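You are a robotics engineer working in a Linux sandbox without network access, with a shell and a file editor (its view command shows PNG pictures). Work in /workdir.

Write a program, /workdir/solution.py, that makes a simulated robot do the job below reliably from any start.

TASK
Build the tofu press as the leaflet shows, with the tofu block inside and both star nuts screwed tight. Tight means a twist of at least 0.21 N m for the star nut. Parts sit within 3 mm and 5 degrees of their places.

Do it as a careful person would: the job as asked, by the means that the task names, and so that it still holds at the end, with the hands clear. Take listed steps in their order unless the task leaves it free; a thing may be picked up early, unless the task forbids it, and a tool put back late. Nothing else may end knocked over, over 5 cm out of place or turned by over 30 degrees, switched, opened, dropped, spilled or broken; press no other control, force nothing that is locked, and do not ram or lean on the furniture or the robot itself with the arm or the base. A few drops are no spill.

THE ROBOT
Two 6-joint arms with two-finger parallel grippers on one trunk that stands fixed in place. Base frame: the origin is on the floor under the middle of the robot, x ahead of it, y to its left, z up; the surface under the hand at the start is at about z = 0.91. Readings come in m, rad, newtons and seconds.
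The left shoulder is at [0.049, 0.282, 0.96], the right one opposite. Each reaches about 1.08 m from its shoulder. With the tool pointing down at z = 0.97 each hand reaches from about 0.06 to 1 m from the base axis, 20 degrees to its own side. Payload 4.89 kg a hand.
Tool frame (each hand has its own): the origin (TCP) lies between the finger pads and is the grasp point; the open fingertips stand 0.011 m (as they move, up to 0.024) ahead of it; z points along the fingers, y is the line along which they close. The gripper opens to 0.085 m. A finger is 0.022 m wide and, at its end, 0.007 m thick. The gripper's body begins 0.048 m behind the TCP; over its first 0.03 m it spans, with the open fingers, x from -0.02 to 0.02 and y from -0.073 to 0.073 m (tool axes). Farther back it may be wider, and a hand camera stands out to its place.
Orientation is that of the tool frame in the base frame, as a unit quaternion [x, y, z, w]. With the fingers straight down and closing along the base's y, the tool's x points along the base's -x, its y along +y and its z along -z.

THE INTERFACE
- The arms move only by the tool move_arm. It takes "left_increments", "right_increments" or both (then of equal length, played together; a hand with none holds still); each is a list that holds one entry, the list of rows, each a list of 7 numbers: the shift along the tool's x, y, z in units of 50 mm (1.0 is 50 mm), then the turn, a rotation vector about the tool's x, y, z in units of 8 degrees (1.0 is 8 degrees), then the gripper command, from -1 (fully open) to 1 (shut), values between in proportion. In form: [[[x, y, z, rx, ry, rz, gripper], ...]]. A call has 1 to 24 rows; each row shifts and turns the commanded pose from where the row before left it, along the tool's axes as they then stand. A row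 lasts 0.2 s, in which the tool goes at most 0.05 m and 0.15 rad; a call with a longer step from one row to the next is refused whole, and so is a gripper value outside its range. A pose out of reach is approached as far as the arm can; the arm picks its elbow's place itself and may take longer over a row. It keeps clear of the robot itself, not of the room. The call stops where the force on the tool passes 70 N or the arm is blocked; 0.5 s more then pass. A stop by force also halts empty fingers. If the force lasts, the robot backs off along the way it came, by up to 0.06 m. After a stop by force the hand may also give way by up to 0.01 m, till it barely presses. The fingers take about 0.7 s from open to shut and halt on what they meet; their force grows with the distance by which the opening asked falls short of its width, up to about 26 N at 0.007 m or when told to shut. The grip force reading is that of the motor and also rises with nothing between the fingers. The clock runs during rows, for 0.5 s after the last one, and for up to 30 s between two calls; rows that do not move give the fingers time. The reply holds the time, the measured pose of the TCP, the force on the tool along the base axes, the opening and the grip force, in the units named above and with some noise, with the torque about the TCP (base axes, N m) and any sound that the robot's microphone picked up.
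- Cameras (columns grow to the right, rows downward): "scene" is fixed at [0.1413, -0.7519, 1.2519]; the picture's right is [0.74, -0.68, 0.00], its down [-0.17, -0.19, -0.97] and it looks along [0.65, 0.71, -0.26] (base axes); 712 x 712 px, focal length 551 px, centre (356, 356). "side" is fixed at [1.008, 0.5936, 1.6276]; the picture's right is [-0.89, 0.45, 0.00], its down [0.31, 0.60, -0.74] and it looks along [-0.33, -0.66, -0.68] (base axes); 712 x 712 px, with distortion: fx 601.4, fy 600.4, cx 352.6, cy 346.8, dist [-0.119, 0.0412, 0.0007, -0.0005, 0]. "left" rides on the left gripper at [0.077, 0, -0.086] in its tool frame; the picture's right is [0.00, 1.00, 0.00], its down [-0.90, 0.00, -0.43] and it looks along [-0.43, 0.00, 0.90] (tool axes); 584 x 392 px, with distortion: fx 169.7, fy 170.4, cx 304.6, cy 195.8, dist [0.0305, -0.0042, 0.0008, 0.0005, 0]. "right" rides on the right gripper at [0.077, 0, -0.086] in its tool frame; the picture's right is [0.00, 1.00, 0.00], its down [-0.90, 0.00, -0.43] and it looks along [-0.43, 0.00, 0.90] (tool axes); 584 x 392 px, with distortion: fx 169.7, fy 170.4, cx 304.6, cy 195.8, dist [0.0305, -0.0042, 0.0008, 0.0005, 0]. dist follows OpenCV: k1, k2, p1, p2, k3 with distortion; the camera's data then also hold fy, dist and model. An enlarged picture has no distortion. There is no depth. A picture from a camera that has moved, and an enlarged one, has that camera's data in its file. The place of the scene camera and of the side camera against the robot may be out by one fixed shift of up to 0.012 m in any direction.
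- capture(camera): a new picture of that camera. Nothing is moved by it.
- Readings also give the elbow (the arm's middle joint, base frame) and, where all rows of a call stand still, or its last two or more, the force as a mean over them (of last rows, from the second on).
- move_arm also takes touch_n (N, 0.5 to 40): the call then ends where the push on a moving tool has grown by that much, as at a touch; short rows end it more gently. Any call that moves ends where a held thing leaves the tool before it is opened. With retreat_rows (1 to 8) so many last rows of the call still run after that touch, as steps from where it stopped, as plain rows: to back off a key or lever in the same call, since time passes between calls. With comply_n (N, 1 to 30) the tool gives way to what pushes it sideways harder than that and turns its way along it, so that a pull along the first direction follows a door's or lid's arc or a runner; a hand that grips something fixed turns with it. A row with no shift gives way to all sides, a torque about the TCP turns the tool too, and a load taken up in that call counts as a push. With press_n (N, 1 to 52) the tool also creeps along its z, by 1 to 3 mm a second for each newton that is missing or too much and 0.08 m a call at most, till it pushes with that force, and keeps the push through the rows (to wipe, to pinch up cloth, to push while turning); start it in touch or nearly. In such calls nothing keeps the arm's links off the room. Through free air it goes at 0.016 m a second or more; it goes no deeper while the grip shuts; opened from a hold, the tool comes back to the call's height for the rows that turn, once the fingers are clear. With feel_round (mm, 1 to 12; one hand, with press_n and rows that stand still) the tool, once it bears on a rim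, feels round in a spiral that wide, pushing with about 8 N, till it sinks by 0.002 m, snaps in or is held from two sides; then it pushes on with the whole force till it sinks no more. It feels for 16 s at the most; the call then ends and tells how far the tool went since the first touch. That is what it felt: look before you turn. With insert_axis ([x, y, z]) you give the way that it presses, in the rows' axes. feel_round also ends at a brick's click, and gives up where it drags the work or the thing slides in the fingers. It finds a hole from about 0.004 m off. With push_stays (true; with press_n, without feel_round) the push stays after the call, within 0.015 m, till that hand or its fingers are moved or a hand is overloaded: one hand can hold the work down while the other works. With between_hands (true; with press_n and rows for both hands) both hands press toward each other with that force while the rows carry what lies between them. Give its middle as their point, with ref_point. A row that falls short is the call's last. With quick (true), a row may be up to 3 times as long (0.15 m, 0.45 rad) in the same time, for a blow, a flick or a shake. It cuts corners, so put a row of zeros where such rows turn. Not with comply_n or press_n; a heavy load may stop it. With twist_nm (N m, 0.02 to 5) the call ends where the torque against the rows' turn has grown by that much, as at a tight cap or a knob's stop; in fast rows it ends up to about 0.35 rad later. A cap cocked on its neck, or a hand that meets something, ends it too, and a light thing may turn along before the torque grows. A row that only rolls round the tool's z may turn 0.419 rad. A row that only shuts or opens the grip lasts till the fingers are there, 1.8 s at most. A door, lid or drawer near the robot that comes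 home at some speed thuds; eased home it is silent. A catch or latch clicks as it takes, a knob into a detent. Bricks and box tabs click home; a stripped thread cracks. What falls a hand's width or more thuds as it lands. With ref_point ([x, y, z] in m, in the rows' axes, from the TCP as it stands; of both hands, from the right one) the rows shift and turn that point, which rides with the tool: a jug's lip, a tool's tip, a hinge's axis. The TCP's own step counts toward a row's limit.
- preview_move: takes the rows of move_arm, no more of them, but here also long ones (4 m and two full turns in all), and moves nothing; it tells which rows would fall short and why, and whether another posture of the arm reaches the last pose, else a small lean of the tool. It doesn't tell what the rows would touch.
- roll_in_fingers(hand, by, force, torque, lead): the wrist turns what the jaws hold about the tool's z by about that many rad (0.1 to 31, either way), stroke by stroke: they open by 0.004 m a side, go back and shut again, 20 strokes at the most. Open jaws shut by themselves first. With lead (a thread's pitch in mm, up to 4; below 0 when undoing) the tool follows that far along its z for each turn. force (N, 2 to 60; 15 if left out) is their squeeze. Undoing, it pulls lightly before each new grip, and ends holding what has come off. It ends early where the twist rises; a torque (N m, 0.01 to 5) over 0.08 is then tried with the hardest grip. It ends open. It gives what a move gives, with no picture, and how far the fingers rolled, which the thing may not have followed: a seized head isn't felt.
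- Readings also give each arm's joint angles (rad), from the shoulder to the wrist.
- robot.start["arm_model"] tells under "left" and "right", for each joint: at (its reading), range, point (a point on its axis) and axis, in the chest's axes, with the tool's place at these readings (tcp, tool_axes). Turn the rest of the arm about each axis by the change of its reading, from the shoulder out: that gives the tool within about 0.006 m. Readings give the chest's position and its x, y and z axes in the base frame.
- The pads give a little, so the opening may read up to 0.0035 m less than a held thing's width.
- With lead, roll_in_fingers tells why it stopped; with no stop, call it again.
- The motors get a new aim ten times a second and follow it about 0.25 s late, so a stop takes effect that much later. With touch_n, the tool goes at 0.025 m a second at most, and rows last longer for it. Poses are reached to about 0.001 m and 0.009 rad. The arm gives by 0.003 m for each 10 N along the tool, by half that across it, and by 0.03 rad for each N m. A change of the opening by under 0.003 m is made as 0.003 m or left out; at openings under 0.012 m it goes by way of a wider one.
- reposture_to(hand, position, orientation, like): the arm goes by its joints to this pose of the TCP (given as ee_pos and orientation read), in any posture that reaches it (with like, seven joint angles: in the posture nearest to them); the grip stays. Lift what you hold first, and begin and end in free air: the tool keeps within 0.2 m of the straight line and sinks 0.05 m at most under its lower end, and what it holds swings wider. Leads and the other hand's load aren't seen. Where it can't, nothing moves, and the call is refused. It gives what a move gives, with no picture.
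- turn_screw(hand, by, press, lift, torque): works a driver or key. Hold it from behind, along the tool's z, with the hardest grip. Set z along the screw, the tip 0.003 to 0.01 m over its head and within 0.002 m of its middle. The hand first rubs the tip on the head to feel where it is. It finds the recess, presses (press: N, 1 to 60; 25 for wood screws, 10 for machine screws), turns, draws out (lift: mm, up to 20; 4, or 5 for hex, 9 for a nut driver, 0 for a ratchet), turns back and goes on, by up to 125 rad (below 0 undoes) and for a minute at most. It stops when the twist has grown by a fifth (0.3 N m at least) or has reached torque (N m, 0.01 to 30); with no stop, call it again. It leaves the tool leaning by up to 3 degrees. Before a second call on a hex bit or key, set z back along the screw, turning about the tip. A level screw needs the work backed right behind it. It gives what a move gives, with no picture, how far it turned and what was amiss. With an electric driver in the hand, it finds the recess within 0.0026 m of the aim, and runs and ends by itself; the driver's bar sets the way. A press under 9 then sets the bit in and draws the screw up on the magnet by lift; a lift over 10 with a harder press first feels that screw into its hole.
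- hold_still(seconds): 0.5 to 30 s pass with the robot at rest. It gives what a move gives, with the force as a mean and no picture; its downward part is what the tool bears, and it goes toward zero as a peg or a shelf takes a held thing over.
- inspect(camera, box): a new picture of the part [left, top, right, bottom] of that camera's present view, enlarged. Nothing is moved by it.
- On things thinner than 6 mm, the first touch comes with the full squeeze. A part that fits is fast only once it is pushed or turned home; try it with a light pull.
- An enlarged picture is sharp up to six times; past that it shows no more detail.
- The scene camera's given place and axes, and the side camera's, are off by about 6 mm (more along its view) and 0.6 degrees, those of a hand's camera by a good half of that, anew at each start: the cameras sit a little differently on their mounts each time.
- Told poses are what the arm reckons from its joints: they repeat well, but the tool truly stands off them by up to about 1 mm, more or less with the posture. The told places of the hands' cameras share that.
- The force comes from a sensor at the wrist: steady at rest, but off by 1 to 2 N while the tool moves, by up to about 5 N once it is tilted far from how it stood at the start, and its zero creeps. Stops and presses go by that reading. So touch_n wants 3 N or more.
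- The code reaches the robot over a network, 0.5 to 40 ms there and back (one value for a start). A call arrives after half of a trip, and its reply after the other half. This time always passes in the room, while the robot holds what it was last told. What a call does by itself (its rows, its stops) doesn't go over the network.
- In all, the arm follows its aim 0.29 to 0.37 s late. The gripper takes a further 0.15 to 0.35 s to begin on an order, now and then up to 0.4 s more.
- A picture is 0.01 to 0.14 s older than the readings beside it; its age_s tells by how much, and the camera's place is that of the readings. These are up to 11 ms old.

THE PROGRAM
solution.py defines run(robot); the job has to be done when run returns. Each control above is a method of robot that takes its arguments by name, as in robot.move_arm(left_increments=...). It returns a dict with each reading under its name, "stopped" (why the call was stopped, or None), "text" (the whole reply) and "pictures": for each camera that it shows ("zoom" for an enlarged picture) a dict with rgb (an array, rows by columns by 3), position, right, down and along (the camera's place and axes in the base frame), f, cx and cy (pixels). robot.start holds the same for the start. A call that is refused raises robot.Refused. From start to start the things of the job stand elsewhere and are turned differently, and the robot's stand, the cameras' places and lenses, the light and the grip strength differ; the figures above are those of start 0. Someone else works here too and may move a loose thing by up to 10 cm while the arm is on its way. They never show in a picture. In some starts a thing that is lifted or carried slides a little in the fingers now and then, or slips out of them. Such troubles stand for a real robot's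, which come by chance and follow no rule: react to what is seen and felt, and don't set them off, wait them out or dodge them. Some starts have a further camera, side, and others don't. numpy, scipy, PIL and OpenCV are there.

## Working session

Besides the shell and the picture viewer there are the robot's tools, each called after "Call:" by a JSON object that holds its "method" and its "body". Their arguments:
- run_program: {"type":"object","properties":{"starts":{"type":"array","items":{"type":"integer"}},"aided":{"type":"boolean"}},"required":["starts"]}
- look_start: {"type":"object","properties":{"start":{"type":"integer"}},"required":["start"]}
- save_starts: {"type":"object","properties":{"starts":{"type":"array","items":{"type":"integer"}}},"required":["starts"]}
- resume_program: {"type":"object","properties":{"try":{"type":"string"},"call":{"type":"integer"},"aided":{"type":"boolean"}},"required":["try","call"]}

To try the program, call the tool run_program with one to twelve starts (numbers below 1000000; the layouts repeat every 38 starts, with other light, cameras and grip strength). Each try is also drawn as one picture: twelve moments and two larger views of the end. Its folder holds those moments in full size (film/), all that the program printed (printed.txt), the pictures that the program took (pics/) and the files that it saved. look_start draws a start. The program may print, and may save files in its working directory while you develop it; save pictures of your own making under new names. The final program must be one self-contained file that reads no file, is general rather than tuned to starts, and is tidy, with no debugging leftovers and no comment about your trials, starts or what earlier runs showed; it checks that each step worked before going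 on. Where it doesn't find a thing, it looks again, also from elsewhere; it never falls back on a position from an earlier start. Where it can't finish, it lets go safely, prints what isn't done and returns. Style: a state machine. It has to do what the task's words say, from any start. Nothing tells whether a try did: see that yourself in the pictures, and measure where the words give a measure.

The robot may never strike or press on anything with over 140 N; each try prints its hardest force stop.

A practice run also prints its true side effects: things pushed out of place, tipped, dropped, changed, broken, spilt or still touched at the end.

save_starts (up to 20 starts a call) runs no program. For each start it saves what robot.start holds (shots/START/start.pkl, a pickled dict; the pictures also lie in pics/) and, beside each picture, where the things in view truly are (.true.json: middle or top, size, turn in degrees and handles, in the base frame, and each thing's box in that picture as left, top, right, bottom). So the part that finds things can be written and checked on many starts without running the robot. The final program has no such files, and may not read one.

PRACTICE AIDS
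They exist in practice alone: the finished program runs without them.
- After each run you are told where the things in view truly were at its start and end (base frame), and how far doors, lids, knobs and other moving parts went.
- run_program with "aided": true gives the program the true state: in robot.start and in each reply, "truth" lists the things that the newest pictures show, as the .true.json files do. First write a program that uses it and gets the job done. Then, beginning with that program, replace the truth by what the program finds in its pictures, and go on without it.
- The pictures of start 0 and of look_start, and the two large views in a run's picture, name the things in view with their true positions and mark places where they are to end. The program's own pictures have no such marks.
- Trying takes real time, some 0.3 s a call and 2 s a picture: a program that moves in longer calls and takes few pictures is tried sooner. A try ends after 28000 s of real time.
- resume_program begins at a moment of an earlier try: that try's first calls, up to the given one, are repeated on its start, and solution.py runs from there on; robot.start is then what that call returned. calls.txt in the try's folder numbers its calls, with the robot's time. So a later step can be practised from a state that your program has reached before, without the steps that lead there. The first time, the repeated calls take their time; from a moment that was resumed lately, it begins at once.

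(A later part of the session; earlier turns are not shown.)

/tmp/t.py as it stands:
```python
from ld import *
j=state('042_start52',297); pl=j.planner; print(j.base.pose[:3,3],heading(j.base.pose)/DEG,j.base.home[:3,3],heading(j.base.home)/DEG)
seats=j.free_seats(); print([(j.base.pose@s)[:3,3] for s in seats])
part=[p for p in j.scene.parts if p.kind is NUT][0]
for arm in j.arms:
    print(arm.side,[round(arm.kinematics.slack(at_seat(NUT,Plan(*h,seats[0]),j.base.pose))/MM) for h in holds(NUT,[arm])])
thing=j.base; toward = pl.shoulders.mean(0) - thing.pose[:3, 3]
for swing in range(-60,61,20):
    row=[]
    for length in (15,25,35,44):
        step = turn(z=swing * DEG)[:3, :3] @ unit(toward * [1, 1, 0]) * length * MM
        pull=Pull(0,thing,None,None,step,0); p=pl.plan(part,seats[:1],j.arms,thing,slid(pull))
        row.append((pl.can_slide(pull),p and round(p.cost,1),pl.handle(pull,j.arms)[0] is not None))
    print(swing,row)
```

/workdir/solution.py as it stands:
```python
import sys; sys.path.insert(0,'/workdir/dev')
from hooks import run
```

```bash
cd /workdir; cat src/b_parts.py; cat src/d_arm.py; cat dev/t.py; cat dev/hooks.py; cat dev/x6.py
```

```text
from a_geometry import *  # build:drop


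# ---------------------------------------------------------------------------
# The kit. Each part's frame lies in the middle of its underside, x along its length.
# ---------------------------------------------------------------------------

COUNTER = 0.91
DECK, GROOVE_FLOOR, GROOVE_Y, WALL_TOP = 20, 14, 34, 70
POST_X, SHOULDER, STUD_TOP = 86, 94, 114
NOTCH_X, NOTCH_DEPTH, SLOT = 50.4, 25, 10.8
RACK_FLOOR, DISH_FLOOR = 5, 5
RACK_SLOTS = {"long board": (22, 66), "short board": (-22, -66)}


def base_shape():
    shape = Shape().prism(rounded(212, 116, 6), 3, DECK, 1)
    shape.bulk((-103, 103), (-57, 57), (0, GROOVE_FLOOR - 1)).bulk((-103, 103), (-28, 28), (0, DECK - 0.6))
    for side in (-1, 1):
        groove = rounded(136.8, SLOT, 0) + [0, side * GROOVE_Y]
        shape.prism(groove, GROOVE_FLOOR, DECK, 1, hole=True, rims=(False, True))
        shape.bulk((-103, 103), (side * 40, side * 57), (0, DECK - 0.6))
        shape.bulk((side * 69, side * 105), (-55, 55), (0, DECK - 0.6))
        post = shift(side * POST_X * MM)
        for radius, bottom, top in ((9, DECK, SHOULDER), (4, SHOULDER, STUD_TOP)):
            shape.prism(circle(radius), bottom, top, 0.8, post, rims=(False, True))
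            shape.column(radius, (bottom, top - 0.6), post)
    return shape


def rack_shape():
    shape = Shape().prism(rounded(154, 164, 6), 1, 13, 1).bulk((-75, 75), (-80, 80), (0, RACK_FLOOR - 1))
    for y in (-88, -44, 0, 44, 88):
        shape.bulk((-75, 75), np.clip((y - 15.5, y + 15.5), -80, 80), (0, 12.4))
    for name, length in (("long board", 140), ("short board", 108)):
        for y in RACK_SLOTS[name]:
            shape.prism(rounded(length, 11, 0) + [0, y], RACK_FLOOR, 13, 1, hole=True, rims=(False, True))
    return shape


def dish_shape():
    shape = Shape().prism(rounded(112, 80, 12), 0, 10, rims=(False, True))
    return shape.bulk((-50, 50), (-35, 35), (0, DISH_FLOOR - 1))


def scale_shape():
    shape = Shape().prism(rounded(220, 168, 18), 4, 18)
    shape.prism(rounded(25, 61, 0) + [85, 0], 17.8, 18, hole=True, rims=(False, True))
    return shape.bulk((-109, 109), (-72, 72), (0, 17.4)).bulk((-98, 98), (-83, 83), (0, 17.4))


def board_shape(length, height, notch, notches_up):
    end, a, b, low = length / 2, notch - SLOT / 2, notch + SLOT / 2, height - NOTCH_DEPTH
    half = np.array([(end, 0), (end, height), (b + 1.2, height), (b, height - 1.2), (b, low),
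                     (a, low), (a, height - 1.2), (a - 1.2, height)])
    frame = turn(x=math.pi / 2) if notches_up else shift(z=height * MM) @ turn(x=-math.pi / 2)
    shape = Shape().prism(np.vstack([half, half[::-1] * [-1, 1]]), -5, 5, 1, frame)
    for left, right, top in ((-end, end, low), (-a, a, height), (b, end, height), (-end, -b, height)):
        shape.bulk((left + 0.9, right - 0.9), (0.9, top - 1), (-4.1, 4.1), frame)
    return shape


def grid_shape():
    shape = Shape().prism(rounded(88, 55, 2, 2), 0, 9, 1).bulk((-43, 43), (-26.5, 26.5), (1.2, 7.8))
    for x in range(-30, 31, 15):
        shape.prism(rounded(4, 38, 0) + [x, 0], 0, 9, 1, hole=True)
    return shape


def tofu_shape(width):
    shape = Shape().prism(rounded(83.6, width, 2, 2), 0, 32.6, 1.2)
    return shape.bulk((-41, 41), (1 - width / 2, width / 2 - 1), (1, 32))


def lid_shape():
    shape = Shape().prism(rounded(88, 55, 2, 2), 0, 10, 1).bulk((-43, 43), (-26.5, 26.5), (0.6, 9.4))
    shape.prism(rounded(52, 22, 1.5, 2), 10, 31, 1, rims=(False, True))
    return shape.bulk((-25.3, 25.3), (-10.3, 10.3), (10, 30.3))


def bar_shape():
    shape = Shape().prism(rounded(204, 26, 8), 0, 14, 1.2).bulk((-99, 99), (-12, 12), (1.3, 12.7))
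    for side in (-1, 1):
        shape.prism(circle(4.7, 16) + [side * POST_X, 0], 0, 14, 1.2, hole=True)
    return shape


def nut_shape():
    """A six-lobed knob on a boss; two of its flats face along y."""
    lobes = 15.6 + 1.63 * np.cos(np.arange(48) * math.pi / 4)
    shape = Shape().prism(circle(lobes, 48), 10, 23, 1).prism(circle(9), 0, 10, rims=(True, False))
    shape.prism(circle(4.2, 12), 0, 3, hole=True, rims=(True, False))
    return shape.column(14, (10.6, 22.4)).column(9, (0, 10))


Grip = collections.namedtuple("Grip", "width height offsets tilts", defaults=((0,), (0,)))
Faces = collections.namedtuple("Faces", "frame width room", defaults=(math.inf,))


def notch_faces(length, notch, height):
    """A board's ears and its middle, as pinched with a finger in a notch."""
    inner, outer, room = notch - SLOT / 2, notch + SLOT / 2, SLOT - 7.4
    spans = [(outer, length / 2), (-length / 2, -outer)] + [(-inner, inner)] * (inner < 40)
    return [Faces(shift((a + b) / 2 * MM, 0, height * MM) @ turn(z=math.pi / 2), b - a, room) for a, b in spans]


def nut_faces():
    """A nut's lobes and its boss, as pinched from each side."""
    return [Faces(shift(z=z * MM) @ turn(z=(angle + 60 * k) * DEG), width)
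            for z, angle, width in ((16, 30, 33), (5, 0, 18), (5, 30, 18)) for k in range(3)]


class Kind:
    """A sort of part: its looks, the turn after which it looks the same, and how it is held and built in.

    The proof is the share of its edges that a picture must bear out. A grip tells the width between the pads,
    the fingertips' height on the part, the offsets along it and the tilts of the hand, the best first. Other
    faces by which it can be pinched lie across the y of their frame, with so much room for the fingers to open.
    The entry is the height on the base at which the part begins to go in, and the play is how far it may be off
    there. A reversible part is the same upside down.
    """

    def __init__(self, name, shape, colours, proof, period=math.pi, grip=None, seats=(), entry=0, play=0, push=8,
                 reversible=False, faces=()):
        self.name, self.shape, self.colours, self.proof = name, shape, colours, proof
        self.period, self.grip, self.reversible, self.faces = period, grip, reversible, list(faces)
        self.seats = [shift(x * MM, y * MM, z * MM) @ turn(z=yaw * DEG) for x, y, z, yaw in seats]
        self.entry, self.play, self.push = entry * MM, play * MM, push
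        self.size = shape.point.max(0) * [2, 2, 1]
        self.middle = self.size[2] / 2 * UP
        self.turns = [turn(z=k * period) for k in range(round(2 * math.pi / period))]
        self.flip = about(self.middle, turn(x=math.pi))

    def shifts(self, T, other):
        """How its corners are shifted between two poses of the part, its symmetry aside."""
        corners = lattice([(shift(*self.middle), self.size / 2)])
        return min((apply(T @ spin, corners) - apply(other, corners) for spin in self.turns), key=norm)

    def apart(self, T, other):
        return np.linalg.norm(self.shifts(T, other), axis=1).max()

    def sits(self, T, place):
        """Whether the part at this pose has come to rest at a place."""
        x, y, z = np.abs(self.shifts(T, place)).max(0)
        return z < 2.5 * MM and max(x, y) < 3 * MM + 3 * self.play


BASE = Kind("base", base_shape(), ["brown"], 0.47, grip=Grip(18, 72, (-POST_X,), (0, 15, 30)))
RACK = Kind("rack", rack_shape(), ["brown", "orange", "yellow"], 0.47, 2 * math.pi)
DISH = Kind("dish", dish_shape(), [], 1)
SCALE = Kind("scale", scale_shape(), ["dark"], 0.57, 2 * math.pi)
LONG = Kind("long board", board_shape(136, 56, NOTCH_X, True), ["orange"], 0.55,
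            grip=Grip(10, 32, (0, -12, 12, -24), (20, 10, 30, 0, 38, -12)), faces=notch_faces(136, NOTCH_X, 48),
            seats=[(0, y, GROOVE_FLOOR, 0) for y in (-GROOVE_Y, GROOVE_Y)], entry=DECK, play=0.4)
SHORT = Kind("short board", board_shape(104, 50, GROOVE_Y, False), ["yellow"], 0.55,
             grip=Grip(10, 36, (-2.5, 0), (30, 25, 35)), faces=notch_faces(104, GROOVE_Y, 8),
             seats=[(x, 0, DECK, 90) for x in (-NOTCH_X, NOTCH_X)], entry=WALL_TOP, play=0.4)
GRID = Kind("drain grid", grid_shape(), ["orange"], 0.68, grip=Grip(55, 3.5, (0, -8, 8, -16), (0, 8, -8)),
            seats=[(0, 0, DECK, 0)], entry=WALL_TOP, play=0.4, reversible=True)
TOFU = Kind("tofu", tofu_shape(52), ["white"], 0.6, grip=Grip(52, 15, (0, -8), (0, 10, -10, 20)),
            seats=[(0, 0, 29, 0)], entry=WALL_TOP, play=1.0, push=3, reversible=True)
LID = Kind("lid", lid_shape(), ["orange", "yellow"], 0.58, grip=Grip(22, 15, (0, -8), (0, 10, -10, 20)),
           faces=[Faces(shift(z=5 * MM), 55)], seats=[(0, 0, 62, 0)], entry=WALL_TOP, play=0.6, push=4)
BAR = Kind("bar", bar_shape(), ["yellow"], 0.54, grip=Grip(26, 3.5, (0, -10), (0, 10, -10)),
           seats=[(0, 0, SHOULDER, 0)], entry=STUD_TOP, play=0.5, reversible=True)
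NUT = Kind("star nut", nut_shape(), ["red"], 0.6, math.pi / 3, grip=Grip(29.7, 9), faces=nut_faces(),
           seats=[(x, 0, 108, 0) for x in (-POST_X, POST_X)], entry=STUD_TOP, play=0.5)
ON_COUNTER = [BASE, RACK, GRID, TOFU, LID, BAR, NUT]
LEAFLET = [LONG, LONG, SHORT, SHORT, GRID, TOFU, LID, BAR, NUT, NUT]
from b_parts import *  # build:drop


# ---------------------------------------------------------------------------
# The arms
# ---------------------------------------------------------------------------

OPENING = 85 * MM
ROW_TIME = 0.2
ROW_SHIFT = 50 * MM
ROW_TURN = 8 * DEG
MAX_ROWS = 24
FAST, CARRY, SLOW, CREEP = 0.22, 0.14, 0.025, 0.008
TOUCH = 5
DEADBAND = np.r_[[0.7 * MM] * 3, [0.4 * DEG] * 3]
HEADROOM = COUNTER + 0.16
TRANSIT = HEADROOM + 0.06


class Trouble(Exception):
    """A step did not come out as it should; perhaps a thing is not where it was."""

    def __init__(self, message, thing=None):
        super().__init__(message)
        self.thing = thing


def downward(azimuth, tilt=0.0):
    """A tool pointing down with its x along the azimuth, the fingers leaning that way by the tilt."""
    return turn(z=azimuth) @ turn(x=math.pi) @ turn(y=tilt)


def fingertip(gap):
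    """How far the fingertips stand ahead of the TCP at this opening."""
    return math.sqrt(0.0575 ** 2 - (gap / 2 - 0.0057) ** 2) - 0.033


@functools.lru_cache(maxsize=256)
def hand_shape(gap):
    """The bulk of the fingers, their links, the palm and the cameras in the tool frame."""
    shape = Shape()
    h, tip = gap / 2 / MM, fingertip(gap) / MM
    heel, knuckle = (h + 7, tip - 44), (h + 25, tip - 50.5)
    elbow = np.array([55, -63]) + gap / OPENING * np.array([7, -24])
    links = [((h + 8, tip - 15), (h + 14, tip - 46), 13.5), ((12.7, -77), heel, 19.5),
             (knuckle, elbow, 13.5), (elbow, (30.6, -83), 13.5)]
    for side in (turn(), turn(z=math.pi)):
        shape.bulk((-11, 11), (h, h + 7.5), (tip - 38, tip), side)
        for start, end, depth in links:
            y, z = np.subtract(end, start)
            frame = side @ shift(0, start[0] * MM, start[1] * MM) @ turn(x=math.atan2(z, y))
            shape.bulk((-depth, depth), (-5, math.hypot(y, z) + 5), (-6.5, 6.5), frame)
    shape.bulk((-30, 30), (-42.5, 42.5), (-100, -65)).bulk((30, 40), (-20, 20), (-100, -65))
    shape.bulk((-40, 40), (-42.5, 42.5), (-260, -100))
    return shape.bulk((-60, -35), (-22, 22), (-110, -70)).bulk((35, 100), (-22, 22), (-115, -72))


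def angle_about(axis, a, b):
    return math.atan2(np.cross(a, b) @ axis, a @ b - (a @ axis) * (b @ axis))


class Kinematics:
    """Closed-form joint angles of one arm, in the posture that it starts in."""

    def __init__(self, model, chest):
        used = [0, 1, 3, 4, 5, 6]
        self.start = np.array(model["at"])[used]
        self.range = np.array(model["range"])[used]
        self.point = np.array(model["point"])[used] + chest
        self.axis = unit(np.array(model["axis"])[used])
        self.tool = np.array(model["tool_axes"]).T
        self.hand = (model["tcp"] + chest - self.point[4]) @ self.tool[:, 2]
        self.offset = (self.point[4] - self.point[0]) @ self.axis[1]
        self.link = (self.point[5] - self.point[4]) @ self.axis[4]
        self.upper, self.fore = (v - self.axis[1] * (v @ self.axis[1])
                                 for v in np.diff(self.point[1:4], axis=0))
        self.branch = np.sign(np.cross(self.tool[:, 2], self.axis[1]) @ self.axis[4])

    def _wrist(self, T):
        wrist = T[:3, 3] - self.hand * T[:3, 2] - self.point[0]
        swing = math.atan2(wrist[1], wrist[0]) - math.asin(np.clip(self.offset / norm(wrist[:2]), -1, 1))
        normal = np.array([-math.sin(swing), math.cos(swing), 0.0])
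        fifth = self.branch * unit(np.cross(T[:3, 2], normal))
        wrist = wrist - self.link * fifth
        return wrist - normal * (wrist @ normal), normal, fifth

    def slack(self, T):
        """How much farther the arm could stretch at this pose; below zero it is out of reach."""
        return norm(self.upper) + norm(self.fore) - norm(self._wrist(T)[0])

    def _elbow(self, wrist, normal):
        a, b = norm(self.upper), norm(self.fore)
        d = min(norm(wrist), a + b)
        rise = math.acos(np.clip((a * a + d * d - b * b) / (2 * a * d), -1, 1))
        return a * Rotation.from_rotvec(-rise * normal).apply(unit(wrist))

    def links(self, T):
        """The boxes of the upper arm, the forearm and the wrist with the tool at this pose."""
        wrist, normal, fifth = self._wrist(T)
        elbow, aside = self._elbow(wrist, normal), self.offset * normal
        boxes = []
        for a, b in ((aside, elbow + aside), (elbow, wrist), (wrist + aside, wrist + aside + self.link * fifth)):
            axes = np.stack([unit(b - a), normal, np.cross(unit(b - a), normal)], 1)
            boxes.append((pose(self.point[0] + (a + b) / 2, axes), np.array([norm(b - a) / 2, 0, 0]) + 55 * MM))
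        return boxes

    def joints(self, T):
        wrist, normal, fifth = self._wrist(T)
        upper = self._elbow(wrist, normal)
        pairs = [(self.axis[1], normal), (self.upper, upper), (self.fore, wrist - upper),
                 (self.axis[4], fifth), (self.tool[:, 2], T[:3, 2]), (self.tool[:, 0], T[:3, 0])]
        R, change = np.eye(3), []
        for axis, (was, wanted) in zip(self.axis, pairs):
            change.append(angle_about(R @ axis, R @ was, wanted))
            R = R @ turn(*axis * change[-1])[:3, :3]
        middle = self.range.mean(1)
        return middle + wrap(self.start + change - middle)

    def allows(self, T, slack=8 * MM):
        q = self.joints(T)
        room = np.minimum(q - self.range[:, 0], self.range[:, 1] - q)
        return self.slack(T) > slack and room.min() > 0.1 and abs(math.sin(q[4])) > 0.3

    def roll(self, T):
        """The last joint's angle, counted about the tool's z."""
        return self.joints(T)[5] * np.sign(self.axis[5] @ self.tool[:, 2])


class Arm:
    """Moves one arm along straight lines and keeps its latest readings."""

    def __init__(self, robot, side):
        self.robot, self.side = robot, side
        self.reading = robot.start
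        self.kinematics = Kinematics(robot.start["arm_model"][side], np.array(robot.start["chest position"]))
        self.shoulder = self.kinematics.point[0]
        self.aim = self.pose
        self.opening = self.widest = OPENING

    def read(self, name):
        return np.array(self.reading[f"{self.side}_{name}"])

    @property
    def pose(self):
        return pose(self.read("ee_pos"), Rotation.from_quat(self.read("orientation")).as_matrix())

    @property
    def gap(self):
        return float(self.read("finger_gap"))

    @property
    def boxes(self):
        return hand_shape(self.gap).boxes_at(self.pose) + self.kinematics.links(self.pose)

    def within_reach(self, T, slack=10 * MM):
        """The pose, drawn toward the shoulder as far as the arm needs."""
        for _ in range(3):
            lack = max(0.0, slack - self.kinematics.slack(T))
            T = shift(*unit((self.shoulder - T[:3, 3])[:2]) * lack * 1.05) @ T
        return T

    def path(self, start, goal, speed, spin=0.68):
        """Poses one row apart on the way to the goal; the wrist rolls the way that its joint allows."""
        kinematics = self.kinematics
        line = goal[:3, 3] - start[:3, 3]
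        axis = np.cross(start[:3, 2], goal[:3, 2])
        lean = unit(axis) * math.atan2(norm(axis), start[:3, 2] @ goal[:3, 2])

        def leaning(s):
            return pose(start[:3, 3] + s * line, turn(*s * lean)[:3, :3] @ start[:3, :3])

        rolls = np.unwrap([kinematics.roll(leaning(s)) for s in np.linspace(0, 1, 5)])
        roll = heading(inv(leaning(1.0)) @ goal)
        roll += 2 * math.pi * round((kinematics.roll(goal) - rolls[-1] - roll) / (2 * math.pi))
        count = math.ceil(max(norm(line) / speed, math.hypot(norm(lean), roll) / spin) / ROW_TIME - 1e-6)
        pace = np.r_[0.4, np.ones(count), 0.4] if count > 1 else np.ones(1)
        poses = [leaning(s) @ turn(z=s * roll) for s in np.cumsum(pace) / pace.sum()]
        least = min(kinematics.slack(start), kinematics.slack(goal), 10 * MM)
        return [self.within_reach(T, least) for T in poses[:-1]] + [goal]

    def play(self, poses, **options):
        """Send the poses as rows. Tells why the arm stopped early, if it did."""
        grip = 1 - 2 * self.opening / OPENING
        for k in range(0, len(poses), MAX_ROWS):
            rows, aim = [], self.aim
            for T in poses[k:k + MAX_ROWS]:
                step, aim = untwist(inv(aim) @ T), T
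                rows.append([*(step[:3] / ROW_SHIFT).tolist(), *(step[3:] / ROW_TURN).tolist(), grip])
            self.reading = self.robot.move_arm(**{f"{self.side}_increments": [rows]}, **options)
            error = untwist(inv(aim) @ self.pose)
            astray = norm(error[:3]) > 10 * MM or norm(error[3:]) > 4 * DEG
            stopped = self.reading["stopped"] or ("the arm fell short" if astray else None)
            slack = 0.0 if stopped or "press_n" in options else np.clip(0.7 * error, -DEADBAND, DEADBAND)
            self.aim = aim @ twist(error - slack)
            if stopped:
                return stopped
        return None

    def move(self, *goals, speed=FAST, spin=0.68):
        """Go through the goals in turn; anything that stops the arm is a trouble."""
        legs = zip((self.aim,) + goals, goals)
        stopped = self.play([T for start, goal in legs for T in self.path(start, goal, speed, spin)])
        if stopped:
            raise Trouble(stopped)

    def feel(self, goal, speed, force=TOUCH):
        """Go toward the goal till something is touched. Tells whether the arm was stopped."""
        return bool(self.play(self.path(self.aim, goal, speed, 0.15), touch_n=force))

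    def lift(self, height, speed=FAST):
        if height > 0:
            self.move(self.within_reach(shift(z=height) @ self.aim, 3 * MM), speed=speed)

    def back(self, distance):
        self.move(self.within_reach(self.aim @ shift(z=-distance), 3 * MM), speed=2 * SLOW)

    def travel(self, goal, level, speed=FAST):
        """Go up to the level, across, and down to the goal."""
        over = [self.within_reach(shift(z=max(0.0, level - T[2, 3])) @ T) for T in (self.aim, goal)]
        step = untwist(inv(self.aim) @ goal)
        near = norm((goal - self.aim)[:2, 3]) < 20 * MM and norm(step[3:]) < 15 * DEG
        self.move(*([] if near else over), goal, speed=speed)

    def settle(self, goal, points, tolerance):
        """Bring points that ride with the tool to where the goal puts them, as seen from above.

        The arm rounds off steps under a millimetre, so each try steps aside and comes back in one longer step.
        """
        wanted = apply(goal, points)
        for attempt in range(8):
            miss = np.linalg.norm((wanted - apply(self.pose, points))[:, :2], axis=1).max()
            if miss < tolerance * (1 + attempt / 8):
                return
            way = 0.3 + 1.7 * attempt
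            aside = shift(5 * MM * math.cos(way), 5 * MM * math.sin(way), 3 * MM) @ turn(z=2 * DEG)
            stopped = self.play([about(wanted.mean(0), aside) @ goal, goal])
            if stopped:
                raise Trouble(stopped)

    def grip(self, opening):
        self.opening = float(np.clip(opening, 0.0, OPENING))
        self.play([self.aim])

    def release(self, by):
        """Open the fingers by so much, or as far as they have room."""
        self.grip(min(self.gap + by, self.widest))

    def call(self, control, **arguments):
        """Run one of the robot's own routines with this hand. Tells why it stopped early, if it did."""
        self.reading = getattr(self.robot, control)(hand=self.side, **arguments)
        self.aim, self.opening = self.pose, self.gap
        return self.reading["stopped"]
from pt import *
sc,pl,arms=setup(64%38); part=sc.first(GRID); part.put(shift(.507,-.186,COUNTER)@turn(z=78*DEG),None); seats=GRID.seats
t0=time.time(); print(pl.plan(part,seats,arms)); r=pl.rescue(part,seats,arms); print(r and (r.cost,r.first.width,untwist(r.first.tool)/MM,r.second),time.time()-t0); d=pl.drag(part,arms); print(d and d.step)
"""Development harness: logs states, moves and fits, and keeps every view with its fits."""
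import sys,os,time,pickle,traceback; sys.path[:0]=['/workdir/src','/workdir/dev']
import g_job, e_scene, c_vision, d_arm, f_plan
from g_job import *
np.set_printoptions(suppress=True,linewidth=220,precision=2)
U=np.r_[[MM]*3,[DEG]*3]
VIEWS=[]; T0=time.time(); JOB=[None]; CALLS=[0]
LOG=[None]; SIM=[0]
def P(*a):
    if LOG[0] is None: LOG[0]=open('log.txt','w')
    print(f'[{CALLS[0]}]',*a,file=LOG[0],flush=True)
def print_(*a): P('PRINT',*a); print(*a)
g_job.print=print_
class Proxy:
    def __init__(s,robot): s._r=robot; s.start=robot.start; s.Refused=robot.Refused; s.last=robot.start
    def __getattr__(s,name):
        f=getattr(s._r,name)
        def call(**k):
            CALLS[0]+=1; r=f(**k); s.last=r; SIM[0]=r.get('time_s',SIM[0])
            extra={a:b for a,b in r.items() if not a.startswith(('left_','right_','chest','text','pictures','truth','stopped','time_s')) and 'joints allow' not in a and 'times;' not in a}
            if r.get('stopped') or extra: P('   !',name,r.get('stopped'),extra,*[f"{h[0]}F {r[h+'_contact_force']} gap {r[h+'_finger_gap']}" for h in('left','right') if h+'_increments' in k or k.get('hand')==h])
            return r
        return call
def name_of(shape):
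    for k in(BASE,RACK,SCALE,LONG,SHORT,GRID,TOFU,LID,BAR,NUT):
        n=len(k.shape.samples)
        if shape is k.shape or len(shape.samples)>=n and np.allclose(shape.samples[:n],k.shape.samples): return k.name
    return 'tofu'
_fit=c_vision.fit
def fit_(views,shape,T,boxes=(),reach=6*MM,sigma=FLAT,pivot=np.eye(4),axes=IN_PLANE):
    r=_fit(views,shape,T,boxes,reach,sigma,pivot,axes)
    f=sys._getframe(1)
    while f.f_code.co_name in('measure','<genexpr>','<listcomp>','refit'): f=f.f_back
    caller=f.f_code.co_name
    if caller not in('<lambda>','gone'): note(views,shape,T,boxes,r,caller,reach,sigma,pivot,axes)
    return r
def note(views,shape,T,boxes,r,caller,reach=0,sigma=None,pivot=None,axes=None):
    for view in views:
        if hasattr(view,'log'): view.log['fits'].append(dict(name=name_of(shape),caller=caller,samples=shape.samples.astype(np.float32),own=shape.boxes,T=T,boxes=list(boxes),reach=reach,sigma=sigma,pivot=pivot,axes=axes,result=r,camera=view.camera))
    if caller!='scan' or r.support>.45:
        P(f"     v{'+'.join(str(v.log['n']) for v in views)} {caller} {name_of(shape)} r{reach/MM:.0f} sup {r.support:.2f} firm {r.firm:.2f} seen {r.seen:.2f} d",untwist(inv(T)@r.pose)/U, np.round(r.pose[:3,3],3).tolist() if caller=='scan' else '')
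for m in(g_job,e_scene): m.fit=fit_
_refine=g_job.refine
def refine_(views,kind,T,boxes,*a):
    r=_refine(views,kind,T,boxes,*a); note(views,kind.shape,T,boxes,r,'refine'); return r
g_job.refine=refine_
_View=c_vision.View
class View_(_View):
    def __init__(s,picture,camera,blinds=()):
        super().__init__(picture,camera,blinds)
        pic={k:v for k,v in picture.items() if k!='rgb'}; pic['png']=cv2.imencode('.png',np.asarray(picture['rgb']))[1]
        s.log=dict(n=len(VIEWS),call=CALLS[0],pic=pic,camera=camera,blinds=list(blinds),fits=[]); VIEWS.append(s.log)
e_scene.View=View_
def wrap_(cls,name,before=None,after=None):
    f=getattr(cls,name)
    def g(s,*a,**k):
        n=CALLS[0]
        if before: before(s,*a,**k)
        r=f(s,*a,**k)
        if after: after(s,r,CALLS[0]-n,*a,**k)
        return r
    setattr(cls,name,g)
def truth_rel(job):
    tr=job.arm.robot.last.get('truth') or []
    return '; '.join(f"{t['name'][:9]} {t['centre']} {t['yaw']:.0f} t{t['tilt']}" for t in tr if job.part and t['name'][:4] in(job.part.kind.name[:4],'pres'))
KINDS={k.name:k for k in vars(g_job).values() if isinstance(k,Kind)}
class Saver(pickle.Pickler):
    def persistent_id(s,o):
        if isinstance(o,Kind): return o.name
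        if isinstance(o,Proxy): return 'robot'
        if isinstance(o,dict) and 'left_ee_pos' in o: return 'reading'
CAP=[2400]
def entering(s,st):
    if time.time()-T0>CAP[0]: s.visits=999
    P(f'== {st.name} step {s.step} {s.arm.side} sim {SIM[0]} real {time.time()-T0:.0f} cpu {time.process_time():.0f}')
    os.makedirs('states',exist_ok=True); Saver(open(f'states/{CALLS[0]}.pkl','wb')).dump((s.__dict__,st.name,CALLS[0]))
for st in State:
    if st is not State.DONE: wrap_(Job,'on_'+st.name.lower(),lambda s,st=st:entering(s,st))
def restore(path,robot):
    class Loader(pickle.Unpickler):
        def persistent_load(s,k): return robot if k=='robot' else robot.start if k=='reading' else KINDS[k]
    d,name,CALLS[0]=Loader(open(path,'rb')).load(); job=Job.__new__(Job); job.__dict__.update(d if isinstance(d,dict) else d.__dict__); return job,State[name]
def desc(h): return f"{h.arm.side} w{h.width/MM:.0f} tip{(apply(h.tool,[0,0,fingertip(h.width)])/MM).round().astype(int).tolist()} z{h.tool[:3,2].round(2).tolist()} c{h.cost:.1f}"
def searched(s,r,n,*a):
    T,w=r; c=apply(T,s.kind.middle); tr=JOB[0].arm.robot.last.get('truth') or [dict(centre=c*0,name='?',tilt=0)]; t=min(tr,key=lambda t:norm(np.array(t['centre'])-c))
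    P(f'   search {s.kind.name} worth {w:.2f} at',c.round(3).tolist(),'tilt %.0f'%(180-lean(T)/DEG),'truth',t['name'],(np.array(t['centre'])-c)/MM,t['tilt'])
    note(s.views,s.kind.shape,T,s.boxes,Fit(T,w,0,0,None),'search')
wrap_(Search,'best',None,searched)
def planned(s,r,n):
    if r is State.RESCUE: P('   rescue %.1f'%s.rescue.cost,*[desc(h) for h in s.rescue[1:3] if h])
    if r is State.DRAG: P('   drag',s.drag.arm.side,s.drag.step/MM,'lean %.0f'%(lean(s.drag.tool)/DEG))
    if s.plan and s.step<10: P('   plan',s.kind.name,s.plan.arm.side,'cost %.1f'%s.plan.cost,'tool',untwist(s.plan.tool)[:3]/MM,'tilt %.0f'%math.degrees(math.acos(-s.plan.tool[2,2].clip(-1,1))),'seat',s.plan.seat[:3,3]/MM)
    if r is State.PULL: P('   pull',s.pull.thing.kind.name,s.pull.step/MM,s.pull.angle/DEG)
wrap_(Job,'on_plan',None,planned)
wrap_(Arm,'settle',None,lambda s,r,n,goal,points,tol:P('     settle',n,'calls, miss',((apply(goal,points)-apply(s.pose,points))/MM).round(2).tolist()))
wrap_(Arm,'feel',None,lambda s,r,n,goal,*a,**k:P('     feel',r,'short',(s.pose-goal)[:3,3]/MM,'F',s.read('contact_force'),'M',s.read('wrist_torque')))
wrap_(Arm,'grip',None,lambda s,r,n,o:P('     grip',round(o/MM,1),'gap',s.gap,s.read('gripper_force')))
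wrap_(HandCamera,'calibrate',None,lambda s,r,n,*a:P('   mount',s.arm.side,untwist(inv(s.nominal)@s.mount)/U,'base',r[:2,3].round(4).tolist(),heading(r)/DEG))
wrap_(Job,'reckon',None,lambda s,r,n,*a:P('     part in seat',untwist(inv(s.base.pose@s.plan.seat)@s.part.pose)/U if isinstance(s.plan,Plan) else '','in hand',untwist(s.part.local@s.hold.tool)/U))
def truth_line(s,*a):
    tr=s.arm.robot.last.get('truth') or []
    if s.part is None or not tr: return
    c=apply(s.part.pose,[0,0,s.part.kind.size[2]/2])
    t=min(tr,key=lambda t:norm(np.array(t['centre'])-c))
    P('     truth',t['name'],'off',(np.array(t['centre'])-c)/MM,{k:v for k,v in t.items() if k in('yaw','tilt')},'yaw believed %.1f'%(heading(s.part.pose)/DEG))
wrap_(Job,'on_insert',truth_line,truth_line); wrap_(Job,'on_check',None,truth_line)
def run(robot,job=Job,resume=None):
    try:
        if resume: JOB[0],state=restore(resume,Proxy(robot)); JOB[0].__class__=job
        else: JOB[0],state=job(Proxy(robot)),State.SURVEY
        JOB[0].run(state)
    except Exception: traceback.print_exc(file=sys.stdout)
    finally:
        P('end real %.0f cpu %.0f'%(time.time()-T0,time.process_time()))
        for v in VIEWS:
            for f in v['fits']: f['result']=tuple(f['result'])
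        pickle.dump(VIEWS,open('views.pkl','wb'))
"""Recovery experiment: open the fingers for a moment on the way, then let the program cope."""
import sys,os; sys.path[:0]=['/workdir/src','/workdir/dev']
import hooks
from hooks import *
K=int(os.getcwd().split('start')[-1]); rng=np.random.default_rng(K)
def drop(job,share):
    arm=job.arm; goal=arm.within_reach(job.tool_for(HEADROOM-COUNTER)); was=arm.opening
    way=[arm.aim,arm.within_reach(shift(z=max(0,goal[2,3]-arm.aim[2,3]))@arm.aim),goal]
    poses=[T for a,b in zip(way,way[1:]) for T in arm.path(a,b,CARRY)]
    k=int(share*(len(poses)-1))
    if k>18: arm.play(poses[:k-18]); poses=poses[k-18:]; k=18
    poses=(poses+[poses[-1]]*4)[:k+4]; rows=[]; aim=arm.aim; wide=job.plan.width+4*MM
    for i,T in enumerate(poses):
        st,aim=untwist(inv(aim)@T),T
        rows.append([*(st[:3]/ROW_SHIFT).tolist(),*(st[3:]/ROW_TURN).tolist(),1-2*(wide if i>=k else arm.opening)/OPENING])
    arm.reading=arm.robot.move_arm(**{arm.side+'_increments':[rows]}); arm.aim=arm.pose; arm.opening=wide
    arm.play([arm.aim]*3); arm.grip(was)
def make(drops,last=9,shares=(.1,.55)):
    done=set()
    class X(Job):
        def on_carry(s):
            if s.step in drops and s.step not in done:
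                done.add(s.step); share=rng.uniform(*shares); P('INJECT %.2f'%share); s.use(s.plan.arm); drop(s,share)
            return Job.on_carry(s)
        def on_plan(s):
            return State.FINISH if s.step>last else Job.on_plan(s)
    return X
```

```bash
cd /workdir; ls runs | tail -3; ls runs/045* | head -20; cat dev/lg.sh; grep -n "gave way" -B14 -A70 runs/045*/start69/log.txt | cut -c1-200 | head -150
```

```text
045_start75
045_start76
045_start77
runs/045_start66:
calls.txt
film
film.png
log.txt
pics
printed.txt
solution.py
states
views.pkl

runs/045_start67:
calls.txt
film
film.png
log.txt
pics
printed.txt
solution.py
states
#!/bin/bash
# lg.sh RUN FROM TO : log between two call numbers, without scan/align noise
awk -F'[][]' -v a=$2 -v b=$3 '$2>=a && $2<=b' /workdir/runs/$1*/log.txt | grep -v " scan \| align \| calibrate \| refine " | sed 's/; the commanded pose.*{}/ /; s/  */ /g' | cut -c1-${4:-190}grep: runs/045*/start69/log.txt: No such file or directory
```

```bash
cd /workdir; cat src/c_vision.py; cat dev/sub.py; cat dev/build.py; cat dev/head.txt
```

```text
from b_parts import *  # build:drop


# ---------------------------------------------------------------------------
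# Finding edge models in pictures
# ---------------------------------------------------------------------------

# Ranges of lightness, chroma and hue in CIE Lab, and how softly each range ends.
COLOURS = {"red": ((20, 75), (36, 99), (10, 41)),
           "brown": ((20, 62), (17, 35), (36, 57)),
           "orange": ((30, 88), (28, 60), (49, 69)),
           "yellow": ((45, 100), (24, 55), (64, 112)),
           "white": ((70, 100), (0, 17), (-180, 180)),
           "dark": ((20, 35), (0, 2), (-180, 180))}
COLOUR_MARGIN = (20, 9, 9)
WORKSPACE = np.array([[0.12, -0.7], [1.2, 0.7]])

# How far a pose may be off its guess: shifts along x, y, z and turns about them.
FLAT = np.array([20 * MM, 20 * MM, 0, 0, 0, 10 * DEG])
LOOSE = np.array([20 * MM, 20 * MM, 6 * MM, 4 * DEG, 4 * DEG, 10 * DEG])
IN_PLANE, UPRIGHT = (0, 1, 5), (0, 2, 4)


def likeness(lab, colours):
    """How well Lab values fit any of the named colours, from 0 to 1."""
    values = (lab[..., 0], np.hypot(lab[..., 1], lab[..., 2]), np.degrees(np.arctan2(lab[..., 2], lab[..., 1])))
    return np.max([np.prod([np.clip(1 + np.minimum(v - low, high - v) / margin, 0, 1)
                            for v, (low, high), margin in zip(values, COLOURS[name], COLOUR_MARGIN)], 0)
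                   for name in colours], 0).astype(np.float32)


class View:
    """An undistorted picture, its camera's pose and the boxes of the hand that stands in its way."""

    def __init__(self, picture, camera, blinds=()):
        lab = cv2.cvtColor(np.asarray(picture["rgb"], np.float32) / 255, cv2.COLOR_RGB2Lab)
        self.lab = cv2.GaussianBlur(lab, (0, 0), 0.7)
        self.size = np.array(lab.shape[1::-1])
        self.f, self.centre = picture["f"], np.array([picture["cx"], picture["cy"]]) - 0.5
        self.camera, self.blinds = camera, list(blinds)

    eye = property(lambda self: self.camera[:3, 3])

    def project(self, points):
        local = apply(inv(self.camera), points)
        return local[..., :2] / np.maximum(local[..., 2:], 1e-3) * self.f + self.centre

    def frames(self, points):
        pixels = self.project(points)
        return ((pixels > 3) & (pixels < self.size - 4)).all(-1)

    def sees(self, points, boxes):
        return self.frames(points) & ~hidden(points, self.eye, self.blinds + list(boxes))

    def sample(self, pixels, method=cv2.INTER_LINEAR):
        pixels = pixels.astype(np.float32)
        return cv2.remap(self.lab, pixels[..., 0], pixels[..., 1], method, borderMode=cv2.BORDER_REPLICATE)

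    def tint(self, shape, T, boxes, colours):
        """How much of a shape's bulk shows one of the colours."""
        points = lattice(shape.boxes_at(T), (-0.6, 0, 0.6))
        points = points[self.sees(points, boxes)]
        return float(likeness(self.sample(self.project(points)[None]), colours).mean()) if len(points) else 0.0


def edges_across(view, pixels, along, across, width):
    """The places and strengths of the strongest edges on a line across each pixel."""
    steps = np.arange(-2 * width, 2 * width + 1) / 2
    line = pixels[:, None] + steps[:, None] * across[:, None]
    profile = sum(view.sample(line + k * along[:, None], cv2.INTER_CUBIC) for k in (-0.4, -0.2, 0, 0.2, 0.4)) / 5
    slope = np.linalg.norm(profile[:, 2:] - profile[:, :-2], axis=2)
    slope *= 50 / np.clip(profile[:, 1:-1, 0], 25, 50)
    before, middle, after = slope[:, :-2], slope[:, 1:-1], slope[:, 2:]
    peak = middle * ((middle > before) & (middle >= after) & (middle > 0.8))
    place = steps[2:-2] + 0.25 * (before - after) / np.minimum(before - 2 * middle + after, -1e-6)
    best = np.argsort(-peak, axis=1)[:, :max(4, width // 3)]
    peak = np.take_along_axis(peak, best, 1)
    return np.take_along_axis(place, best, 1), peak ** 2 / (peak ** 2 + 2.5 ** 2)


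class Trace:
    """The edges that some views show across each visible edge point of a shape."""

    def __init__(self, views, shape, T, boxes, reach):
        self.whole = 0.0
        found = [self._follow(view, shape, T, boxes, reach) for view in views]
        self.points, self.weight, self.pixel, self.lever = (np.concatenate([f[k] for f in found]) for k in range(4))
        peaks = max(f[4].shape[1] for f in found)
        self.offset, self.strength = (np.vstack([np.pad(f[k], ((0, 0), (0, peaks - f[k].shape[1]))) for f in found])
                                      for k in (4, 5))

    def _follow(self, view, shape, T, boxes, reach):
        index, weight = shape.edges_from(apply(inv(T), view.eye))
        self.whole += weight.sum()
        shown = view.sees(apply(T, shape.point[index]), boxes)
        index, weight = index[shown], weight[shown]
        points = apply(T, shape.point[index])
        pixels, local = view.project(points), apply(inv(view.camera), points)
        along = view.project(points + shape.tangent[index] @ T[:3, :3].T * MM) - pixels
        across = unit(along)[:, ::-1] * [1, -1]
        pixel = local[:, 2] / view.f
        lever = np.c_[across, -(across * local[:, :2]).sum(1) / local[:, 2]] @ view.camera[:3, :3].T
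        place = strength = np.zeros((0, 1))
        if len(index):
            along = unit(along) * np.maximum(np.linalg.norm(along, axis=1) * shape.span[index] / MM, 3)[:, None]
            place, strength = edges_across(view, pixels, along, across, min(int(reach / np.median(pixel)) + 5, 150))
        return points, weight, pixel, lever, place * pixel[:, None], strength

    def jacobian(self, frame):
        """How far each point moves across its edge as the shape shifts and turns in the frame."""
        lever = self.lever @ frame[:3, :3]
        return np.c_[lever, np.cross(apply(inv(frame), self.points), lever)]

    def match(self, moved, gate):
        """For each point, moved across its edge by so much: the way to the best edge near it, and its worth."""
        error = self.offset - moved[:, None]
        worth = self.strength * np.exp(-0.5 * (error / np.maximum(gate, 0.8 * self.pixel)[:, None]) ** 2)
        best = np.arange(len(moved)), worth.argmax(1)
        return error[best], worth[best]

    def sweep(self, frame, axes, reach):
        """The best of all moves along three axes of the frame that shift no point by much more than the reach."""
        J = self.jacobian(frame)[:, axes]
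        cell = max(reach / 9, 0.35 * MM, 0.7 * np.median(self.pixel))
        count = math.ceil(reach / cell)
        scale = cell / np.where(np.array(axes) < 3, 1.0, np.maximum(np.percentile(np.abs(J), 90, axis=0), 5 * MM))
        moves = np.array(list(itertools.product(range(-count, count + 1), repeat=3)), float)
        bins = np.arange(-4 * count, 4 * count + 1) * cell / 2
        ridge = np.array([self.match(np.full(len(J), place), 0.7 * cell)[1] for place in bins]).T
        ridge = (ridge * self.weight[:, None]).astype(np.float32)
        some = slice(None, None, 1 + len(J) // 500)
        column = np.rint((moves * scale) @ J[some].T / (cell / 2)).astype(int) + 4 * count
        score = ridge[some][np.arange(column.shape[1]), column.clip(0, len(bins) - 1)].sum(1)
        score *= 1 - 0.04 * (moves ** 2).sum(1) / count ** 2
        move = np.zeros(6)
        move[list(axes)] = moves[score.argmax()] * scale
        return move, cell


Fit = collections.namedtuple("Fit", "pose support firm seen information")


def fit(views, shape, T, boxes=(), reach=6 * MM, sigma=FLAT, pivot=np.eye(4), axes=IN_PLANE):
    """Move a shape from its guessed pose till its edges lie on those of the views.

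    The freedoms are counted in the pivot frame, given in the shape's own. Tells the pose, the share of the
    visible edges that the views bear out, that share for the direction of the shift that is borne out least,
    the share of the edges that is visible, and the information on the freedoms.
    """
    start = frame = T @ pivot
    prior = 1 / np.maximum(sigma, 1e-6) ** 2
    gate = reach / 2
    for stage in range(4):
        trace = Trace(views, shape, frame @ inv(pivot), boxes, 1.5 * reach if stage == 0 else 3 * gate)
        if len(trace.weight) < 12:
            return Fit(T, 0.0, 0.0, 0.0, np.zeros((6, 6)))
        move = np.zeros(6)
        if stage == 0 and reach > 1.2 * MM:
            move, gate = trace.sweep(frame, axes, reach)
        J, drift = trace.jacobian(frame), untwist(inv(start) @ frame)
        for _ in range(4):
            error, worth = trace.match(J @ move, gate)
            weight = worth * trace.weight / np.maximum(0.6 * MM, 1.5 * trace.pixel) ** 2
            information = J.T @ (J * weight[:, None])
            move += np.linalg.solve(information + np.diag(prior), J.T @ (weight * error) - prior * (drift + move))
        frame = frame @ twist(move)
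        gate = max(0.55 * gate, 0.25 * MM)
    worth = trace.match(J @ move, 0.35 * MM)[1]
    support = float(np.average(worth, weights=trace.weight))
    pull = trace.weight[:, None] * (trace.lever @ frame[:3, :2]) ** 2
    firm = float(((worth @ pull + support) / (pull.sum(0) + 1)).min())
    return Fit(frame @ inv(pivot), support, firm, trace.weight.sum() / trace.whole, information)


def top_outlines(shape, rest):
    """The upward edges of a resting shape at each height that has many of them: the height, and for each point
    its place, its direction and its share of them all."""
    points, R = apply(rest, shape.point), rest[:3, :3]
    left = (np.maximum(shape.face_a @ R[2], shape.face_b @ R[2]) > 0.95) & shape.convex
    share, outlines = shape.span / shape.span[left].sum(), []
    while share[left].sum() > 0.15:
        level = max(np.unique(points[left, 2].round(3)),
                    key=lambda z: share[left & (np.abs(points[:, 2] - z) < MM)].sum())
        chosen = left & (np.abs(points[:, 2] - level) < MM)
        way = np.arctan2(*(shape.tangent[chosen] @ R[:2].T).T[::-1])
        outlines.append((level, points[chosen, :2], way, share[chosen]))
        left &= ~chosen
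    return outlines


def candidates(view, shape, rest, colours, period, count):
    """Poses on the counter at which the top outlines and colour of a resting shape suit the picture best."""
    outlines = top_outlines(shape, rest)
    radius = np.linalg.norm(apply(rest, shape.point)[:, :2], axis=1).max()
    cell = np.clip(radius / 30, 2 * MM, 3.5 * MM)
    xs, ys = (np.arange(low, high, cell) for low, high in WORKSPACE.T)
    ground = np.dstack([*np.meshgrid(xs, ys), np.zeros((len(ys), len(xs)))])
    framed = view.frames(ground + outlines[0][0] * UP)
    if framed.sum() < 100:
        return []
    ground, layers = ground[ndimage.find_objects(framed.astype(int))[0]], []
    for level, *_ in outlines:
        framed = view.frames(ground + level * UP)
        plan = cv2.GaussianBlur(view.sample(view.project(ground + level * UP)), (0, 0), 0.6)
        dy, dx = np.gradient(plan, axis=(0, 1))
        energy = (dx * dx + dy * dy).sum(2) + 3.0 ** 2
        layers.append([cv2.GaussianBlur((layer.sum(2) / energy * framed).astype(np.float32), (0, 0), 0.6)
                       for layer in (dy * dy - dx * dx, -2 * dx * dy)] + [likeness(plan, colours) * framed])
    half = math.ceil(radius / cell) + 1
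    best, best_yaw = np.zeros((2, *framed.shape), np.float32)
    for yaw in np.linspace(0, period, math.ceil(period * radius / (1.5 * cell)), endpoint=False):
        edges = colour = 0
        for (_, points, way, share), pictures in zip(outlines, layers):
            spots = np.rint(points @ turn(z=yaw)[:2, :2].T / cell).astype(np.int32) + half
            kernels = np.zeros((3, 2 * half + 1, 2 * half + 1), np.float32)
            for kernel, wave in zip(kernels, (np.cos, np.sin)):
                np.add.at(kernel, (spots[:, 1], spots[:, 0]), wave(2 * (way + yaw)) * share)
            cv2.fillConvexPoly(kernels[2], cv2.convexHull(spots), 1.0)
            kernels[2] *= share.sum() / kernels[2].sum()
            a, b, tint = (cv2.filter2D(picture, -1, kernel, borderType=cv2.BORDER_CONSTANT)
                          for picture, kernel in zip(pictures, kernels))
            edges, colour = edges + a + b, colour + tint
        score = edges * np.minimum(colour + 0.05, 0.8)
        best_yaw[score > best] = yaw
        best = np.maximum(best, score)
    rows, columns = np.nonzero((best == ndimage.maximum_filter(best, 9)) & (best > 0.06))
    order = np.argsort(-best[rows, columns])[:count]
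    return [shift(*ground[r, c, :2]) @ turn(z=best_yaw[r, c]) @ rest for r, c in zip(rows[order], columns[order])]
def sub(p,*pairs):
    p='/workdir/'+p; s=open(p).read()
    for a,b in zip(pairs[::2],pairs[1::2]):
        assert s.count(a)==1,(p,a,s.count(a)); s=s.replace(a,b)
    open(p,'w').write(s)
"""Concatenate src/*.py into solution.py."""
import glob,re,sys
head=open('/workdir/dev/head.txt').read()
text=head
for f in sorted(glob.glob('/workdir/src/*.py')):
    body=''.join(l for l in open(f) if '# build:drop' not in l).strip('\n')
    text+=('' if text is head else '\n\n')+body+'\n'
out=sys.argv[1] if len(sys.argv)>1 else '/workdir/solution.py'
open(out,'w').write(text)
compile(text,out,'exec')
print(out,len(text.splitlines()),'lines; over 120:',[i+1 for i,l in enumerate(text.splitlines()) if len(l)>120])
"""Builds the tofu press: long boards, short boards, drain grid, tofu, lid, bar and two star nuts.

Every part is found by fitting a model of its edges to the pictures. A state machine fetches the parts in the
leaflet's order, measures how each one sits in the fingers, lowers it into place by touch and checks it in new
pictures. A part that has been moved or has slipped out is sought, set right and taken again.
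"""
```

```bash
cd /workdir; grep -n "gave way" -B14 -A75 runs/045_start69/log.txt | grep -v " scan \| align \| calibrate \| refine " | cut -c1-200 | head -120
```

```text
238-[143] == CHECK step 4 left sim 274.9 real 552 cpu 44
239-[145]      v53 watch base r5 sup 0.70 firm 0.69 seen 0.93 d [ 0.4   0.27  0.37 -0.04 -0.17  0.  ] 
241-[145]      v53+54 on_check drain grid r1 sup 0.71 firm 0.72 seen 0.44 d [-0.99  0.57 -0.73 -0.14 -0.33 -0.29] 
242-[145]      v53+54 on_check drain grid r10 sup 0.71 firm 0.71 seen 0.44 d [-2.08  0.22 -2.96 -0.65  0.67 -0.65] 
243-[145]      truth drain grid off [-0.61 -0.16 -0.87] {'yaw': -134.0, 'tilt': 0} yaw believed 46.7
244-[145] == PLAN step 5 left sim 274.9 real 557 cpu 45
245-[145]    plan tofu left cost 1.8 tool [ 0.   0.  35.8] tilt 0 seat [ 0.  0. 29.]
246-[145] == FETCH step 5 left sim 274.9 real 557 cpu 45
247-[147]      v55 locate tofu r12 sup 0.77 firm 0.75 seen 1.00 d [-0.44  0.54  0.   -0.    0.    0.36] 
248-[149]      feel False short [ 0.37  0.44 -0.2 ] F [0.5 0.2 0.1] M [-0.01  0.07  0.01]
249-[151]      grip 52.8 gap 0.0525 0.0
250-[152]    ! move_arm stopped in row 1 (left hand): the held thing left the tool; the commanded pose is now the measured one {} lF [0.4, -0.2, -0.9] gap 0.0472
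251-[152]      grip 46.5 gap 0.0472 0.7
252:[152] PRINT fetch: the tofu gave way in the fingers
253-[152] == RECOVER step 5 left sim 286.9 real 577 cpu 45
254-[153]      grip 53.2 gap 0.0531 0.0
255-[154] == FIND step 5 left sim 290.1 real 581 cpu 46
275-[161]    search tofu worth 0.73 at [0.408, -0.1, 0.931] tilt 1 truth tofu block [ 0.11 -0.87 -0.37] 0
276-[161]      v57+58+59 search tofu r0 sup 0.73 firm 0.00 seen 0.00 d [-0. -0.  0. -0. -0. -0.] 
277-[161] == PLAN step 5 left sim 320.8 real 671 cpu 86
278-[161]    plan tofu left cost 1.8 tool [ 0.   0.  35.8] tilt 0 seat [ 0.  0. 29.]
279-[161] == FETCH step 5 left sim 320.8 real 671 cpu 86
280-[164]      v60 locate tofu r12 sup 0.42 firm 0.27 seen 1.00 d [-0.24  0.65 -0.    0.    0.    0.65] 
281-[164] PRINT fetch: the tofu is not where it was
282-[164] == RECOVER step 5 left sim 349.6 real 701 cpu 86
283-[165]      grip 64.0 gap 0.064 0.0
284-[166] == FIND step 5 left sim 352.6 real 704 cpu 86
302-[173]    search tofu worth 0.70 at [0.408, -0.1, 0.931] tilt 2 truth tofu block [ 0.2  -0.99 -0.16] 0
303-[173]      v61+62+63 search tofu r0 sup 0.70 firm 0.00 seen 0.00 d [ 0.  0.  0. -0. -0.  0.] 
304-[173] == PLAN step 5 left sim 381.7 real 809 cpu 129
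305-[173]    plan tofu left cost 2.8 tool [ 0.   0.  35.8] tilt 0 seat [ 0.  0. 29.]
306-[173] == FETCH step 5 left sim 381.7 real 809 cpu 129
307-[176]      v64 locate tofu r12 sup 0.43 firm 0.27 seen 1.00 d [-0.18  0.52 -0.    0.   -0.    0.73] 
308-[176] PRINT fetch: the tofu is not where it was
309-[176] == RECOVER step 5 left sim 414.1 real 844 cpu 129
310-[177]      grip 64.0 gap 0.064 0.1
311-[178] == FIND step 5 left sim 417.0 real 847 cpu 130
```

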